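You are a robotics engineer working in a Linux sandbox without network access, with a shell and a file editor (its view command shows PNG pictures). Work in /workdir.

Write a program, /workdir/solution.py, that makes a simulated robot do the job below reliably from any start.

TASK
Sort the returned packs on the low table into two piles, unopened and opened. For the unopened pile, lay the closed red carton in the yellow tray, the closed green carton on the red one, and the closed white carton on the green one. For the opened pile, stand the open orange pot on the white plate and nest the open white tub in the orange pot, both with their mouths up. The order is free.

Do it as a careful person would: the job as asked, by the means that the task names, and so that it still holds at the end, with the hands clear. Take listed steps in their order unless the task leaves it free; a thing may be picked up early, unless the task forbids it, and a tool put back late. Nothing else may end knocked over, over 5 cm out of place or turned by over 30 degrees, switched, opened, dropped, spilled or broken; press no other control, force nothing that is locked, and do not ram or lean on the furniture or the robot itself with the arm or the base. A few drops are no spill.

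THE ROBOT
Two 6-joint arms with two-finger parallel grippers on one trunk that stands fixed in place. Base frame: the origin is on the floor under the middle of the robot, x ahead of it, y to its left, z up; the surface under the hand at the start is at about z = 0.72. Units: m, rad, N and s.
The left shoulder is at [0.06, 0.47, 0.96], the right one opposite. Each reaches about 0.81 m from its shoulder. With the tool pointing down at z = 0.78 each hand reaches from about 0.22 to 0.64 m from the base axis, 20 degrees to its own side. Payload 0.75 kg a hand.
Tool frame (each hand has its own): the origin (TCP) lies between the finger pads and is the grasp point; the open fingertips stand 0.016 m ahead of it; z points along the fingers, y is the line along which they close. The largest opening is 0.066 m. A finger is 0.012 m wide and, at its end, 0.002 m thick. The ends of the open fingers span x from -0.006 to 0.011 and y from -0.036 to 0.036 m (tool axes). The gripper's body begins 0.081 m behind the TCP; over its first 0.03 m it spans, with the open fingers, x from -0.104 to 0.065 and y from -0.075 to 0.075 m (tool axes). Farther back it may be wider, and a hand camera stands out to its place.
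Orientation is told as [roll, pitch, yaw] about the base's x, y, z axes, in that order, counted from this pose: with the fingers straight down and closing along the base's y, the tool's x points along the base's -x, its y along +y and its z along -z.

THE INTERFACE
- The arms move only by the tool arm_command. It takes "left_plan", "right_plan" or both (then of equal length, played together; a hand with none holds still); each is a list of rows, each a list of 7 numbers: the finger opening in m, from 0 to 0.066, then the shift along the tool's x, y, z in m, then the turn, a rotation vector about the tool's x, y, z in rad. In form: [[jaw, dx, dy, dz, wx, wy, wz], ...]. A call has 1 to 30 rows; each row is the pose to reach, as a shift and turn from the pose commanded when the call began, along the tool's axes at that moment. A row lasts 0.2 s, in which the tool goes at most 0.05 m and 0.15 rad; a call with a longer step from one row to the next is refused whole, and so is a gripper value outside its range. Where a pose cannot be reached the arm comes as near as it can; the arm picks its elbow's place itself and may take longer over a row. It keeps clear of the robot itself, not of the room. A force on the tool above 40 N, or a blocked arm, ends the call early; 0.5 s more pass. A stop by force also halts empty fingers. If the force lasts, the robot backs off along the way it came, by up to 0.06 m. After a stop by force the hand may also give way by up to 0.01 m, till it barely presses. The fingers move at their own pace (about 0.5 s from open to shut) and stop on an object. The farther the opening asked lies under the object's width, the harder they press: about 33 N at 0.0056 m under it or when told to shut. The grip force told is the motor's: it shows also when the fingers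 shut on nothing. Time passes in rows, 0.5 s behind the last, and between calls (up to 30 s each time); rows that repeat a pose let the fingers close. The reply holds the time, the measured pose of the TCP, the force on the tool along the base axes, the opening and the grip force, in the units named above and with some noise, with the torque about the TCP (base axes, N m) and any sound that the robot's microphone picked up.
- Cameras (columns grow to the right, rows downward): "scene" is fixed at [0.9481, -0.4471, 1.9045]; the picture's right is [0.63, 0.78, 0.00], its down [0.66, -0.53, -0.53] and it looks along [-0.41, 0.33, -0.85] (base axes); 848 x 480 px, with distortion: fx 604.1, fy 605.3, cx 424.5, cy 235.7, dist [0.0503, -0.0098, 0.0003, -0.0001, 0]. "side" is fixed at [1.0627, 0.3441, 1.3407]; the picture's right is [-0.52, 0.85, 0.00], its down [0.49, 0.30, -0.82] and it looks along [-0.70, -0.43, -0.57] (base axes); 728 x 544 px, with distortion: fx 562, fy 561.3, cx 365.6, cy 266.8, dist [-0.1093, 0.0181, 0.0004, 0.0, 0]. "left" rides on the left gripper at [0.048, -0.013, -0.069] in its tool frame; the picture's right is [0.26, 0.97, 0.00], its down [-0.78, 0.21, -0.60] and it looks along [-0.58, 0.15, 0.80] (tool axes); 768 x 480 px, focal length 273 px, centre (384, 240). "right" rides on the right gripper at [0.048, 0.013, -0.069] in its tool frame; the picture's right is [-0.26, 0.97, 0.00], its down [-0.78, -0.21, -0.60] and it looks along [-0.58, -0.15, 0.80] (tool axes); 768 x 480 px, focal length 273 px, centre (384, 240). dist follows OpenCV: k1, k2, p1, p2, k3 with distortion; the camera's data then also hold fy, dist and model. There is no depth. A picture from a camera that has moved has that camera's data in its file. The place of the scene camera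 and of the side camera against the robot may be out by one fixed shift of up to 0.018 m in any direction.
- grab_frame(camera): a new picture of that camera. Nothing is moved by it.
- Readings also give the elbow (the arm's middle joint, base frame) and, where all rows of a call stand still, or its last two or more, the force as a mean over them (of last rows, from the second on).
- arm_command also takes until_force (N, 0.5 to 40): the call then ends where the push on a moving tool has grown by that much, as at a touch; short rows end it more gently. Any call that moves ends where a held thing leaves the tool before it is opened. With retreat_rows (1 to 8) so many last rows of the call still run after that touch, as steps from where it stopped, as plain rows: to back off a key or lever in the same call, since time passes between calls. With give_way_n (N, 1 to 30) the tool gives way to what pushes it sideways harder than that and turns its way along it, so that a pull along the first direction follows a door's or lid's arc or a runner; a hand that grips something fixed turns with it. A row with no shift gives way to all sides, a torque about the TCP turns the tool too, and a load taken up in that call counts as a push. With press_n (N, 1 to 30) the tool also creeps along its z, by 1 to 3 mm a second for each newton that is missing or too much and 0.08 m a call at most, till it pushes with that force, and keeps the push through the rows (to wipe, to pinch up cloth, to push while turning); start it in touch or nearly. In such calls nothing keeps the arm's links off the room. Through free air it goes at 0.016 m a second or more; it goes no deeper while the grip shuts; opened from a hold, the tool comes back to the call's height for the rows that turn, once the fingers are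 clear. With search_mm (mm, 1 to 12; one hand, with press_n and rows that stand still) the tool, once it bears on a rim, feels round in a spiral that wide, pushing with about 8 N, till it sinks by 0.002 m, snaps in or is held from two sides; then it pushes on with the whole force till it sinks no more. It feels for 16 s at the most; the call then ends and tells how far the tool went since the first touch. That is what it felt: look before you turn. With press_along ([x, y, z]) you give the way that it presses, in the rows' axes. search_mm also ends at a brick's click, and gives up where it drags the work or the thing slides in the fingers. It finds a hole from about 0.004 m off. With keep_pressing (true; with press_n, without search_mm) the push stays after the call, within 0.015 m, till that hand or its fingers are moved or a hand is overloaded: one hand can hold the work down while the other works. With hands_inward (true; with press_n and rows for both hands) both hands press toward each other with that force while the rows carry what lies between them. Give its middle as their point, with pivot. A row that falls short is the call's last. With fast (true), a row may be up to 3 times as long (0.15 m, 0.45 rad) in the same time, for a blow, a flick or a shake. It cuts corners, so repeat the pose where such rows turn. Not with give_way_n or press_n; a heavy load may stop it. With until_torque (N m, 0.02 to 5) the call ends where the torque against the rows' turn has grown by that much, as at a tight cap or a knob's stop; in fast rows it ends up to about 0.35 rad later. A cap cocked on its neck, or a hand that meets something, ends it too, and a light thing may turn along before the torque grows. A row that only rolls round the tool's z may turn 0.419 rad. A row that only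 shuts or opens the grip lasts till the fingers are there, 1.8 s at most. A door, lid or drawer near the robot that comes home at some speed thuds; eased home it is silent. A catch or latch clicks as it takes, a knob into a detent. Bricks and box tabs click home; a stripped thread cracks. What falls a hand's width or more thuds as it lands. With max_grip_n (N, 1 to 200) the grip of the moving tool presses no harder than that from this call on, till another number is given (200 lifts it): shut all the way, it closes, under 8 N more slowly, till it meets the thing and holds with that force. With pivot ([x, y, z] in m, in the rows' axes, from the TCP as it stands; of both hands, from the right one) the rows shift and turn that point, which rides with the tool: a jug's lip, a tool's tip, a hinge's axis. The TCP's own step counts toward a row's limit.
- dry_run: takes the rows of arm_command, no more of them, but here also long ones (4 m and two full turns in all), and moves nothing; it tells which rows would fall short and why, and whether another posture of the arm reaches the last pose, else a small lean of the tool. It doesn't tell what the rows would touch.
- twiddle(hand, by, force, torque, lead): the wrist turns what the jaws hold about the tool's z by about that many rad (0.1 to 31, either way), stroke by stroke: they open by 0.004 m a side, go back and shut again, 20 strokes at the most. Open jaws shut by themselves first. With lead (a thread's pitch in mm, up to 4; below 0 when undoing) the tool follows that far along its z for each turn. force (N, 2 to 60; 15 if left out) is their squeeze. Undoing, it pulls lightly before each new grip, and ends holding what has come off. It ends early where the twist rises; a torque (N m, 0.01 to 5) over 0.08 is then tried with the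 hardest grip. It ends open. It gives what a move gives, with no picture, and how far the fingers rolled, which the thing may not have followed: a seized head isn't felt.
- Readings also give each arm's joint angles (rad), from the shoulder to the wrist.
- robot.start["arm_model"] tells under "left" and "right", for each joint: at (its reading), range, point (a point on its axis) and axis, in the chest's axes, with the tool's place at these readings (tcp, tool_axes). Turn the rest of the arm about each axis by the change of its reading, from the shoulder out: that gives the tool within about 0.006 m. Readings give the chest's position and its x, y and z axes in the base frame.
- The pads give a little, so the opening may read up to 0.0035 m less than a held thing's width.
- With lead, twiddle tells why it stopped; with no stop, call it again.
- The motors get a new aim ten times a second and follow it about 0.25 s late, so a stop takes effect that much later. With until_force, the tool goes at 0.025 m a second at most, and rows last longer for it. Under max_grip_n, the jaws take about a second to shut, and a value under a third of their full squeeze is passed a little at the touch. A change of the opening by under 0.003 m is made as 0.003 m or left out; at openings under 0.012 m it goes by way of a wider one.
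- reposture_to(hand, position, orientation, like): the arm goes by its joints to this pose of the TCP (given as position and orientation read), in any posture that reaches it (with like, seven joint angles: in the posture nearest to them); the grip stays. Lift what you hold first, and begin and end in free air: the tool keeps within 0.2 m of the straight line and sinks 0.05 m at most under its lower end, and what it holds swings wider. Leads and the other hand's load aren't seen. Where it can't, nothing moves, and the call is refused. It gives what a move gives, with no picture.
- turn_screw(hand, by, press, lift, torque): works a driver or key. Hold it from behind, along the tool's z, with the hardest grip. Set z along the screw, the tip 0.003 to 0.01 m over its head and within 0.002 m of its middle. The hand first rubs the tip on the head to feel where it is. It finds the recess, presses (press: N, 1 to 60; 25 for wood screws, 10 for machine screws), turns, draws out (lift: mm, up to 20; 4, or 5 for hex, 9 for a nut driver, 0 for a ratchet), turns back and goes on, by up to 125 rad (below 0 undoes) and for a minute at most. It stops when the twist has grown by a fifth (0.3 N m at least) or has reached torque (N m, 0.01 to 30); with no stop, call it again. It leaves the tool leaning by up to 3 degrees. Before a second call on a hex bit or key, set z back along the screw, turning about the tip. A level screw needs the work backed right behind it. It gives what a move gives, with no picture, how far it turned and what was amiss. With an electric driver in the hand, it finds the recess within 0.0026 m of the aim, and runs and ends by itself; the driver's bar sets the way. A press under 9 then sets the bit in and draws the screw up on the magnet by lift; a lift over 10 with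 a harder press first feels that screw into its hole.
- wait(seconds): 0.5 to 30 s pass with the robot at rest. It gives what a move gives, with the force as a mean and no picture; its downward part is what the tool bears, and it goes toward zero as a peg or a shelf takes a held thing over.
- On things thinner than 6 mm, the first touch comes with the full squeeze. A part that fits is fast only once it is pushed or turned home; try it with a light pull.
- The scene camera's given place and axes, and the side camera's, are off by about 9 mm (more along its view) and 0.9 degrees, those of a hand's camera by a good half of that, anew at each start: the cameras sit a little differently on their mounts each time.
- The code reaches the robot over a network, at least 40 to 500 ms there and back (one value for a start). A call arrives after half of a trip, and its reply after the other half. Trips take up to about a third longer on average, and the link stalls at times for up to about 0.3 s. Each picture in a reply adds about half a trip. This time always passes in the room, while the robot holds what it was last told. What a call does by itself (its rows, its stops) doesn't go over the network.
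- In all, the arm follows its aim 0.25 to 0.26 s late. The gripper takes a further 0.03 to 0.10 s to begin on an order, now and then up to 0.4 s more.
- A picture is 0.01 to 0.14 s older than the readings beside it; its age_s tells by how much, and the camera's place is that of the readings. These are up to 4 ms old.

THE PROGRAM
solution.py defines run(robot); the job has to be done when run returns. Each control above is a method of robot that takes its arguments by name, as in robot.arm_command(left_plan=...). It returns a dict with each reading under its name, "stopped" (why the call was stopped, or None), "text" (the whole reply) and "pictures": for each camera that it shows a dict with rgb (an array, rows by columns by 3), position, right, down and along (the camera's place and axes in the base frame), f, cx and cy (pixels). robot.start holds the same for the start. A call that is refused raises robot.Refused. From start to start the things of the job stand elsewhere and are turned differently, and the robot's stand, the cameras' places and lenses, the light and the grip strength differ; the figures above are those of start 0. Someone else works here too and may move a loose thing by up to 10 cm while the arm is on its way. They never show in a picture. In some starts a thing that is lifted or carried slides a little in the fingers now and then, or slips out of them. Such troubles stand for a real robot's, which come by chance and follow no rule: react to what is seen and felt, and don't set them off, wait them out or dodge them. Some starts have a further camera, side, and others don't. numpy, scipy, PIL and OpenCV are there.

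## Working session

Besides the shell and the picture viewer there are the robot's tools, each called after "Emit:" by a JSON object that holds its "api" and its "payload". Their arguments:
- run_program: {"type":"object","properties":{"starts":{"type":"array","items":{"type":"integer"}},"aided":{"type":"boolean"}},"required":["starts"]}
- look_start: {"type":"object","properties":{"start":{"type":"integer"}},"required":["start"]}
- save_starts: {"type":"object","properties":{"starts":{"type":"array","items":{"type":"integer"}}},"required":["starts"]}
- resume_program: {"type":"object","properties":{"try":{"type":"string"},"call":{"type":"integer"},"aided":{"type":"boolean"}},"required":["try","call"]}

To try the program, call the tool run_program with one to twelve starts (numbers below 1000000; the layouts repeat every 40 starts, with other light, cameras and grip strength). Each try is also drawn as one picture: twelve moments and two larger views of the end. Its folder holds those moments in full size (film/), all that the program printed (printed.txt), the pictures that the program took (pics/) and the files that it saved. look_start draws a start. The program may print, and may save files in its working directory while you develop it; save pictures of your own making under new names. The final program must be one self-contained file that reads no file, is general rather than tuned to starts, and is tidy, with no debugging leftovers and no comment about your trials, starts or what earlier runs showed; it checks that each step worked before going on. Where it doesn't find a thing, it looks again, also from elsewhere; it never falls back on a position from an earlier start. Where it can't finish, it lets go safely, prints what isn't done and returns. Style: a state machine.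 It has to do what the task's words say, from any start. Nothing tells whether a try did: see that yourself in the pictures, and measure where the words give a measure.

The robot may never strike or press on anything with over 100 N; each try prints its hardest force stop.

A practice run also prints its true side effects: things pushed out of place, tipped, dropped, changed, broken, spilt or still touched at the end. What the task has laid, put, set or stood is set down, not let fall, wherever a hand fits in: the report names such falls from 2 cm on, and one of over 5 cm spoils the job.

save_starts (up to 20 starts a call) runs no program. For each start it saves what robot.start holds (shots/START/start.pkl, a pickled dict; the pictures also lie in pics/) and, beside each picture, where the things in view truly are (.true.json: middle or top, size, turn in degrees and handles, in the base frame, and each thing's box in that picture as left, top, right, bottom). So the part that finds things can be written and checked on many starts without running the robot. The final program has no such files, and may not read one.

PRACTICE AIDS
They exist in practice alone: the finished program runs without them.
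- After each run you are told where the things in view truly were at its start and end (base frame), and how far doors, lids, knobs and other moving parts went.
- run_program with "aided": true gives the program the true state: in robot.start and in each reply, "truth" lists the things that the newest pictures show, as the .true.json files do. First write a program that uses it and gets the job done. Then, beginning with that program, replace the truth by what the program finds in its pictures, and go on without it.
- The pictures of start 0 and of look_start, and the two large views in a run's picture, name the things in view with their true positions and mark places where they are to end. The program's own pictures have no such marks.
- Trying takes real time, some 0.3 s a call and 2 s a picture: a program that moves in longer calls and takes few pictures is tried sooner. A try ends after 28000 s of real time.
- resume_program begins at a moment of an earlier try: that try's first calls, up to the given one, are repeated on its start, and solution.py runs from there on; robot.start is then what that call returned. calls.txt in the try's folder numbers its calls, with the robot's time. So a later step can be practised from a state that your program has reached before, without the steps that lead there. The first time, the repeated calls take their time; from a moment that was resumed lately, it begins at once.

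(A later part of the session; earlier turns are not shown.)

```bash
cd /workdir/dev; cat parts/7_plan.py
```

```text
# ---------------------------------------------------------------------------------------------
# Planning: where to grip, where to set down, and the ways in between
# ---------------------------------------------------------------------------------------------

BEAM = Thing("beam", Box(0.4, 1.4, 0.83), upright(-0.022, 0.0, 0.0))
PINCH_DEPTH = {"pot": 0.021, "tub": 0.008}
SHALLOW = 0.006
HOVER = 0.085
SLANTS = (0.0, 0.45, -0.45, 0.9)
LIFT = 0.02
SHORT_OF_FLOOR = 0.012

# How far a load may slide down in the fingers, and how high over its seat it is brought in.
SLIDE = 0.02
DROP_IN = {None: 0.024, "plate": 0.046, "pot": 0.080, "tray": 0.076, "red": 0.046, "green": 0.032}

# What is asked of a way, from much to little: its clearance, how fast that grows from the ends, the
# strain, the number of poses tried, the toll on a load's hazard, that the load stays over the table,
# and that it goes round other things.
DEMANDS = ((0.022, 0.15, 0.70, 70, 1.2, True, True),
           (0.022, 0.15, 0.95, 70, 1.2, True, True),
           (0.018, 0.10, 0.95, 100, 0.3, True, True),
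           (0.018, 0.10, 0.95, 100, 0.6, True, False),
           (0.013, 0.05, 1.00, 400, 0.0, True, False),
           (0.013, 0.05, 1.00, 400, 0.0, False, False),
           (0.004, 0.00, 1.00, 400, 0.0, False, False))
TURNS = np.array([upright(0, 0, 0, yaw) for yaw in np.arange(24) * np.pi / 12])


def backed(poses, distance, slant=0.0):
    """Tool poses drawn back along the fingers, or at a slant toward the hand's camera."""
    return poses @ make_pose(distance * np.array([np.sin(slant), 0.0, -np.cos(slant)]))


def thickness(shape):
    """What lies between the fingers: a cup's wall or a carton's width."""
    return WALL if shape.is_round else shape.width


def release_gap(shape):
    return min(JAW_OPEN, thickness(shape) + (0.014 if shape.is_round else 0.009))


def load_balls(held):
    """Small balls over the held thing, in the tool's axes."""
    rings = [held.shape.foot, held.shape.top]
    if not held.shape.is_round:
        rings += [(ring + np.roll(ring, 1, 0)) / 2 for ring in rings]
    points = apply(held.pose, np.concatenate(rings))
    return np.c_[points, np.full(len(points), 0.001)]


def grips(thing, shallow=False):
    """The tool's poses in the thing's axes, and their prices."""
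    shape = thing.shape
    z = shape.height - (SHALLOW if shallow else PINCH_DEPTH.get(thing.name, min(0.4 * shape.height, 0.02)))
    if shape.is_round:
        flare = (shape.radius - shape.foot_radius) / shape.height
        middle = shape.foot_radius + flare * z - WALL / 2
        places = [(make_pose((0.0, side * middle, z), turn([-side * flare, 0.0, 0.0])), 0.0)
                  for side in (-1, 1)]
    else:
        places = [(make_pose((share * shape.length, 0.0, z)), 14 * share ** 2)
                  for share in (0, -0.17, 0.17, -0.34, 0.34) if (0.5 - abs(share)) * shape.length > 0.01]
    found = [(place @ make_pose(rotation=turn([0.0, lean, 0.0]) @ TOOL_DOWN) @ make_pose(-GRIP_POINT),
              aside + 1.5 * lean ** 2)
             for (place, aside), lean in itertools.product(places, np.radians(range(-55, 56, 5)))]
    return map(np.array, zip(*found))


def swivelled(poses, rotations):
    """Tool poses turned about their grip points."""
    result = poses.copy()
    result[..., :3, :3] = rotations @ poses[..., :3, :3]
    result[..., :3, 3] += (poses[..., :3, :3] - result[..., :3, :3]) @ GRIP_POINT
    return result


def stances(thing):
    """Ways to vary a grip: turns of the thing into itself, rolls and yaws of the tool, and prices.

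    A carton keeps its roll in the fingers, but its yaw goes as they close.
    """
    if thing.shape.is_round:
        return TURNS, *np.zeros((3, len(TURNS)))
    skews = [(roll, 0.0) for roll in (0, -0.12, 0.12, -0.24, 0.24)]
    skews += itertools.product((-0.2, 0.0, 0.2), (-0.3, 0.3))
    return map(np.array, zip(*[(spin, roll, yaw, 4 * abs(roll) + 16 * roll ** 2 + 8 * abs(yaw))
                               for spin in TURNS[::12] for roll, yaw in skews]))


def openings(shape):
    """Finger openings for the approach, and their prices."""
    spare = (0.026, 0.016) if shape.is_round else (0.022, 0.010)
    return [(min(JAW_OPEN, thickness(shape) + extra), price) for extra, price in zip(spare, (0.0, 0.4))]


def seats(thing, base):
    """The poses that a thing may take on or in its base, and their prices."""
    local = lifted(TURNS, base.shape.seat)
    prices = (0.0 if thing.shape.is_round else 0.4) * np.abs(local[:, 1, 0])
    if base.name == "tray":
        places = (qmc.Halton(4, scramble=False).random(1500) - 0.5) * [0.11, 0.06, 2 * np.pi, 1]
        local = np.r_[local, [upright(x, y, base.shape.seat + SHORT_OF_FLOOR * (k > 0), yaw)
                              for x, y, yaw, k in places]]
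        local = local[base.shape.outside(apply(local, thing.shape.foot)).max(1) < -0.014]
        aside, askew = np.linalg.norm(local[:, :2, 3], axis=1), np.abs(local[:, 0, 0] * local[:, 1, 0])
        prices = 10 * aside + 0.4 * askew + 2.0 * (local[:, 2, 3] > base.shape.seat)
    return levelled(base.pose) @ local, prices


@dataclass
class Take:
    """A way to take a thing.  stance is the tool's pose in the thing's axes as the fingers close,
    and grip is that pose once they hold it."""
    price: float
    arm: Arm
    name: str
    stance: np.ndarray
    grip: np.ndarray
    jaw: float
    slant: float
    key: tuple


@dataclass
class Move:
    """Taking a thing and giving it the pose seat, on its base or, with none, on the table."""
    price: float
    take: Take
    base: str
    seat: np.ndarray


class Planner:
    def __init__(self, room):
        self.room = room
        self.random = np.random.default_rng(0)
        self.disregarded, self.shallow = None, False
        self.setbacks, self.relayed = Counter(), Counter()

    def heeded(self):
        return self.room.standing(but=(self.disregarded,))

    def obstacles(self):
        return self.heeded() + self.room.drill + [BEAM]

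    def clearance(self, arm, poses, gap, touched=(), load=None):
        """How much room the arm has at each pose.  Fingers and load may meet the touched things."""
        centres, radii = arm.balls(poses, gap, load)
        meeting = np.arange(len(radii)) < 2 * len(FINGER_BALLS) + (0 if load is None else len(load))
        room = (centres[..., 2] - TABLE_Z - radii) * (1 + 4 * meeting if touched else 1)
        if load is not None:
            centres[:, :len(load), 2] -= SLIDE
        low, high = centres.min(0) - radii[:, None] - 0.04, centres.max(0) + radii[:, None] + 0.04
        for thing in self.obstacles():
            hull = apply(thing.pose, thing.shape.hull)
            near = ((low < hull.max(0)) & (high > hull.min(0))).all(1)
            near &= ~(meeting & (thing.name in touched))
            pad = radii[near] + (0.004 if thing.name == "drill" else 0.0)
            room[:, near] = np.minimum(room[:, near], thing.distance(centres[:, near]) - pad)
        if load is not None:
            room[:, :len(load)] *= 1.4
        return room.min(1)

    def effort(self, arm, stations, gap, touched, lenient=False):
        """The price of each of some short motions, given as arrays of poses along them."""
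        most, least = (1.1, -0.004) if lenient else (1.0, 0.001)
        strain, room = np.zeros(len(stations[0])), np.ones(len(stations[0]))
        for poses in stations:
            strain[strain < most] = np.maximum(strain[strain < most], arm.strain(poses[strain < most]))
        for poses in stations:
            possible = (strain < most) & (room > least)
            if possible.any():
                here = self.clearance(arm, poses[possible], gap, touched)
                room[possible] = np.minimum(room[possible], here)
        twist = arm.kinematics.solve(stations[0])[0][:, [3, 5]]
        prices = (1.6 * strain ** 4 + 1.5 * ramp(strain, 0.78, 1.0)
                  + 4 * np.maximum(1 - room / 0.028, 0) ** 3 + twist ** 2 @ [0.08, 0.04])
        return np.where((strain < most) & (room > least), prices, np.inf)

    def lift_for(self, thing):
        return max(LIFT, self.room.headroom(thing))

    def picking(self, arm, name, tools, jaw, slant=0.0, lift=LIFT):
        way = [backed(tools, distance, slant) for distance in (HOVER, 0.055, 0.028)]
        prices = self.effort(arm, [tools, lifted(tools, lift)] + way, jaw, (name,))
        rise = 0.058 if SHAPES[name].is_round else 0.04
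        return np.where(way[0][:, 2, 3] - tools[:, 2, 3] > rise, prices + abs(slant), np.inf)

    def placing(self, arm, thing, base, tools, lenient=False):
        touched = (thing.name,) if base in (None, "tray") else (thing.name, base)
        prices, steep = np.full(len(tools), np.inf), -tools[:, 2, 2] > 0.48
        tools = tools[steep]
        way = [backed(tools, 0.035), backed(tools, HOVER), lifted(tools, DROP_IN[base])]
        prices[steep] = (self.effort(arm, [tools] + way, release_gap(thing.shape), touched, lenient)
                         + 2 * ramp(-tools[:, 2, 2], 0.68, 0.48))
        return prices

    def vacant(self, thing, poses, but, margin):
        """Which of the poses the thing can be lowered into without meeting another."""
        outline = load_balls(thing.at(np.eye(4)))[:, :3]
        points = np.r_[outline, outline * [0.5, 0.5, 1], outline + [0, 0, 0.12]]
        points = apply(poses, points)
        free = np.ones(len(poses), bool)
        for other in self.obstacles():
            if other.name not in but:
                free &= other.distance(points).min(1) > margin
        return free

    def free_seats(self, thing, base):
        poses, prices = seats(thing, self.room.things[base])
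        pile = next(pile for pile in PILES if base in pile)
        keep = np.isfinite(prices) & self.vacant(thing, poses, pile[:pile.index(base) + 2], 0.005)
        return poses[keep], prices[keep]

    def free_spots(self, thing, margin=0.035):
        """Poses on the open table, among the places where things are known to have stood."""
        tray = self.room.things.get("tray")
        places = np.array([upright(x, y, TABLE_Z) for x, y in grid(*WORKSPACE, 0.04)])
        places = places[self.room.inland(places[:, :3, 3]) > thing.shape.radius / 2]
        poses = (places[:, None] @ TURNS[::2]).reshape(-1, 4, 4)
        if tray:
            poses = poses[tray.shape.outside(apply(inverse(tray.pose), poses[:, :3, 3])) > 0]
        return poses[self.vacant(thing, poses, (thing.name,), margin)]

    def detours(self, thing, spots):
        """The prices of setting a thing down on the way: far off, or near the table's edge."""
        away = np.linalg.norm(spots[:, :2, 3] - thing.pose[:2, 3], axis=1)
        return 3 * away + ramp(self.room.inland(spots[:, :3, 3]), 0.07, 0.02)

    def turned_spots(self, thing):
        """Poses on the table that bring a tipped carton a quarter turn nearer to upright, and prices."""
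        poses = []
        for angle in (-np.pi / 2, np.pi / 2):
            pose = make_pose(rotation=turn([0.0, angle, 0.0]))
            turned = lying(thing.name, thing.at(pose).middle)
            if turned.turns_to_upright < thing.turns_to_upright:
                poses.append(self.free_spots(turned) @ inverse(turned.pose) @ pose)
        poses = np.concatenate(poses)
        far = np.min([np.linalg.norm(poses[:, :2, 3] - arm.kinematics.shoulder[:2], axis=1)
                      for arm in self.room.arms.values()], axis=0)
        return poses, self.detours(thing, poses) + ramp(far, 0.48, 0.62)

    def aims(self, thing, base):
        """What a thing is to be set on next, the poses that it may take there, and their prices."""
        if thing.turns_to_upright:
            return (None, *self.turned_spots(thing))
        return (base, *self.free_seats(thing, base))

    def takes(self, name):
        """The best way for each hand to get each grip on the thing, the cheapest first."""
        thing = self.room.things[name]
        if any(self.room.rests_on(other.name, name) for other in self.heeded()):
            return []
        (tools, prices), (turns, rolls, yaws, extras) = grips(thing, self.shallow), stances(thing)
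        holds = swivelled(turns @ tools[:, None], about(0, rolls))
        holds[..., 2, 3] += 0.01 * np.abs(rolls)
        local = swivelled(holds, about(2, yaws))
        poses, lift = (thing.stand @ local).reshape(-1, 4, 4), self.lift_for(thing)
        needed = min(thickness(thing.shape) + 0.009, JAW_OPEN - 0.001) + 0.03 * np.abs(yaws)
        ways, found = list(itertools.product(openings(thing.shape), SLANTS)), []
        for arm in self.room.arms.values():
            totals = np.array([self.picking(arm, name, poses, jaw, slant, lift).reshape(len(tools), -1)
                               + np.where(jaw > needed, narrow + extras, np.inf)
                               for (jaw, narrow), slant in ways])
            for k in np.flatnonzero(np.isfinite(totals).any((0, 2))):
                way, j = np.unravel_index(totals[:, k].argmin(), totals[:, k].shape)
                ((jaw, _), slant), key = ways[way], (name, arm.hand, k)
                price = totals[way, k, j] + prices[k] + self.setbacks[key]
                found.append(Take(price, arm, name, local[k, j], holds[k, j], jaw, slant, key))
        return sorted(found, key=lambda take: take.price)

    def moves(self, name, base, poses, prices):
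        """The ways to bring a thing to one of the poses, the best first."""
        thing, found = self.room.things[name], []
        for take in self.takes(name) if len(poses) else ():
            if len(found) > 8 and take.price + prices.min() > sorted(move.price for move in found)[8]:
                break
            totals = take.price + prices + self.placing(take.arm, thing, base, poses @ take.grip)
            if np.isfinite(totals.min()):
                found.append(Move(totals.min(), take, base, poses[totals.argmin()]))
        return sorted(found, key=lambda move: move.price)

    def direct(self, name, base):
        return self.moves(name, *self.aims(self.room.things[name], base))

    def relays(self, name, base):
        """The ways to set a thing on the table where a hand can take it on to its next place."""
        thing = self.room.things[name]
        spots, (base, poses, prices) = self.free_spots(thing), self.aims(thing, base)
        if not len(spots) or not len(poses):
            return []
        onward, jaw = np.full(len(spots), np.inf), openings(thing.shape)[0][0]
        for arm in self.room.arms.values():
            ends = [(price + (prices + self.placing(arm, thing, base, poses @ tool)).min(), tool)
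                    for tool, price in zip(*grips(thing))]
            for rest, tool in sorted(ends, key=lambda end: end[0])[:5]:
                if np.isfinite(rest):
                    onward = np.minimum(onward, rest + self.picking(arm, name, spots @ tool, jaw))
        onward += self.detours(thing, spots)
        best = np.argsort(onward)[:min(200, np.isfinite(onward).sum())]
        turns = TURNS[:1] if thing.turns_to_upright else TURNS[::12]
        return self.moves(name, None, np.concatenate([spots[best] @ spin for spin in turns]),
                          np.tile(onward[best], len(turns)) + 0.7 + self.relayed[name])

    def clearings(self, name, base):
        """The ways to move aside a thing that keeps another from being taken or set down."""
        found = []
        for other in self.room.standing(but=("tray", "plate", name, base)):
            self.disregarded = other.name
            helps = self.direct(name, base) or self.relays(name, base)
            self.disregarded = None
            if helps:
                spots = self.free_spots(other)
                near = np.linalg.norm(spots[:, :2, 3] - self.room.things[name].pose[:2, 3], axis=1)
                prices = helps[0].price + 1.0 + 3 * ramp(near, 0.22, 0.1)
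                found += self.moves(other.name, None, spots, prices)
        return sorted(found, key=lambda move: move.price)

    def options(self, name, base):
        """The moves that bring a thing onto its base or nearer to that end, the best first."""
        found = self.direct(name, base)
        for fallback, good_enough in ((self.relays, 3.5), (self.clearings, 4.5)):
            if not found or found[0].price > good_enough:
                found = sorted(found + fallback(name, base), key=lambda move: move.price)
        return found

    def hazard(self, poses, load):
        """For each tool pose, how bad a fall of the load would be: high, or near the table's edge."""
        points = apply(poses, load[:, :3])
        height = np.maximum(points[..., 2].min(1) - TABLE_Z, 0.0)
        return 10 * height + 4 * ramp(self.room.inland(points.mean(1)), 0.03 + 0.5 * height, 0.0)

    def way_price(self, move):
        """The hazard summed over the way that a move's load would take; infinite if there is no way."""
        take = move.take
        thing = self.room.things[take.name]
        tool, load = thing.stand @ take.stance, load_balls(thing.at(inverse(take.grip)))
        if not self.route(take.arm, take.arm.pose, backed(tool, HOVER, take.slant), take.jaw):
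            return np.inf
        self.disregarded = take.name
        start = lifted(tool, self.lift_for(thing))
        goal = lifted(move.seat @ take.grip, DROP_IN[move.base])
        way = self.route(take.arm, start, goal, thickness(thing.shape), load)
        self.disregarded = None
        if way is None:
            return np.inf
        return sum(np.linalg.norm(b[:3, 3] - a[:3, 3]) * self.hazard(line(a, b, 8), load).mean()
                   for a, b in zip([start] + way, way))

    def best(self, moves):
        """Of some moves in the order of their prices, the cheapest with its way counted in, or None."""
        least, chosen = np.inf, None
        for move in moves[:10]:
            if move.price + 0.6 < least:
                total = move.price + self.way_price(move)
                if total < least:
                    least, chosen = total, move
        return chosen

    def seats_for_held(self, base):
        """The best few poses for the held thing on its base or, with none, on the table nearby."""
        arm, held = self.room.holder, self.room.held
        poses, prices = self.free_seats(held, base) if base else (self.free_spots(held, 0.02), 0.0)
        if not len(poses):
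            return []
        tools = poses @ inverse(held.pose)
        swing = np.abs(arm.kinematics.solve(tools)[0] - arm.kinematics.joints(arm.pose)).sum(1)
        efforts = self.placing(arm, held, base, tools, lenient=True)
        totals = prices + (0.02 if base else 0.5) * swing + efforts
        return [poses[k] for k in np.argsort(totals)[:3] if np.isfinite(totals[k])]

    def way_out(self, arm, name):
        """The end of the freest straight way on which the open fingers can leave a thing."""
        def price(slant):
            poses = line(arm.pose, backed(arm.pose, HOVER, slant), 6)
            tight = ramp(self.clearance(arm, poses, arm.gap, (name,)), 0.02, -0.01)
            flat = ramp(poses[-1, 2, 3] - arm.pose[2, 3], 0.055, 0.03)
            strained = ramp(arm.strain(poses).max(), 0.95, 1.1)
            return (tight ** 2).sum() + 0.3 * abs(slant) + flat + 2 * strained

        return backed(arm.pose, HOVER, min(SLANTS, key=price))

    def resting_pose(self, arm):
        """A pose high by the shoulder that looks over the table and hides little of it."""
        places = grid(*WORKSPACE * [1, 0.6], 0.06)
        places, side = np.c_[places, np.full(len(places), TABLE_Z)], SIDE[arm.hand]
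        choices = []
        for bearing, price in ((-0.3, 0.0), (-0.8, 0.05), (0.25, 0.05)):
            place = arm.kinematics.shoulder + [0.29 * np.cos(bearing), 0.29 * side * np.sin(bearing), 0.16]
            heading = np.arctan2(-place[1], 0.52 - place[0])
            pose = make_pose(place, turn([0.0, 0.0, heading]) @ turn([0.0, -0.35, 0.0]) @ TOOL_DOWN)
            centres, radii = arm.balls(pose[None], JAW_OPEN)
            hidden = [behind(np.c_[centres[0], radii], places, camera[:3, 3]).mean()
                      for camera in self.room.cameras.values()]
            choices.append((price + np.mean(hidden), pose))
        return min(choices, key=lambda choice: choice[0])[1]

    def route(self, arm, start, goal, gap, load=None):
        """Poses between which the arm can go straight, from start to goal, or None."""
        other = next(each for each in self.room.arms.values() if each is not arm).bulk

        def room_at(poses):
            centres, radii = arm.balls(poses, gap, load)
            between = np.linalg.norm(centres[:, :, None] - other[:, :3], axis=-1)
            between -= other[:, 3] + radii[:, None]
            return np.minimum(self.clearance(arm, poses, gap, load=load), between.min((1, 2)))

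        ends = np.array([start, goal])
        end_room, end_strain = room_at(ends), arm.strain(ends)

        def over(poses, thing):
            return thing.shape.outside(apply(inverse(thing.pose) @ poses, load[:, :3])).min(1) < 0.01

        def inland(poses):
            return self.room.inland(apply(poses, load[:, :3]).mean(1))

        def passable(poses):
            gone = np.linalg.norm(poses[:, None, :3, 3] - ends[:, :3, 3], axis=-1)
            needed = np.minimum(wide, (end_room - 0.003 + widening * gone).min(1))
            limit = np.maximum(easy, (end_strain + 0.05 - 0.6 * gone).max(1))
            free = (arm.strain(poses) < limit) & (room_at(poses) > needed)
            if loaded and over_table:
                free &= inland(poses) > min(0.04, inland(ends).min() - 0.005)
            for thing in bystanders if round_them else ():
                free &= ~over(poses, thing)
            return free

        loaded, levels, bystanders = load is not None, (), []
        if loaded:
            low = start[2, 3] - apply(start, load[:, :3])[:, 2].min() + TABLE_Z + LIFT
            levels = (low, goal[2, 3] + 0.006)
            bystanders = [thing for thing in self.heeded() if not over(ends, thing).any()]
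        for wide, widening, easy, count, weight, over_table, round_them in DEMANDS:
            vias = self.vias(start, goal, count, levels if weight else ())
            nodes = np.r_[ends, vias[passable(vias)][:130]]
            tolls = weight * self.hazard(nodes, load) if loaded else np.zeros(len(nodes))
            path = shortest_path(nodes, tolls, lambda a, b: passable(
                line(a, b, steps_between(a, b, 0.012, 0.08))).all())
            if path:
                return path
        return None

    def vias(self, start, goal, count, levels):
        """Poses through which a way might lead, also at some given heights; all lean as an end does."""
        poses = [lifted(end, height) for end in (start, goal)
                 for height in (0.02, 0.045, 0.07, 0.1, 0.14, 0.2)]
        poses += [backed(end, distance, slant) for end in (start, goal) for distance in (0.04, 0.08)
                  for slant in SLANTS]
        for _ in range(count):
            share = self.random.uniform()
            aside = self.random.normal(0, [0.07, 0.07, 0])
            x, y, z = (1 - share) * start[:3, 3] + share * goal[:3, 3] + aside
            spin = turn([0.0, 0.0, self.random.normal(0, 0.9)])
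            axes = spin @ (start if self.random.uniform() > share else goal)[:3, :3]
            heights = (z + 0.3 * self.random.uniform() ** 2, *levels)
            poses += [make_pose((x, y, height), axes) for height in heights]
        return np.array(poses)


def shortest_path(nodes, tolls, passable):
    """The cheapest passable way from the first node to the second; the tolls make steps dearer."""
    places, axes = nodes[:, :3, 3], nodes[:, :3, :3].reshape(-1, 9)
    costs = (np.linalg.norm(places[:, None] - places, axis=-1) + 0.02
             + 0.04 * np.linalg.norm(axes[:, None] - axes, axis=-1)) * (1 + tolls[:, None] + tolls)
    checked = set()
    for _ in range(250):
        before = dijkstra(costs, indices=0, return_predecessors=True)[1]
        path = [1]
        while path[-1] > 0:
            path.append(before[path[-1]])
        if path[-1] < 0:
            return None
        for a, b in set(zip(path, path[1:])) - checked:
            if not passable(nodes[a], nodes[b]):
                costs[a, b] = costs[b, a] = 0
                break
            checked.add((a, b))
        else:
            return [nodes[k] for k in path[-2::-1]]
    return None
```

```bash
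cd /workdir; cp solution.py dev/sol_023.py; cp -r dev/parts dev/parts_023; md5sum solution.py; python3 -c "import ast;ast.parse(open('solution.py').read())"; awk 'length>108' solution.py | wc -l
```

```text
af209e8796b3cab31a0f8fb37d036b60  solution.py
0
```

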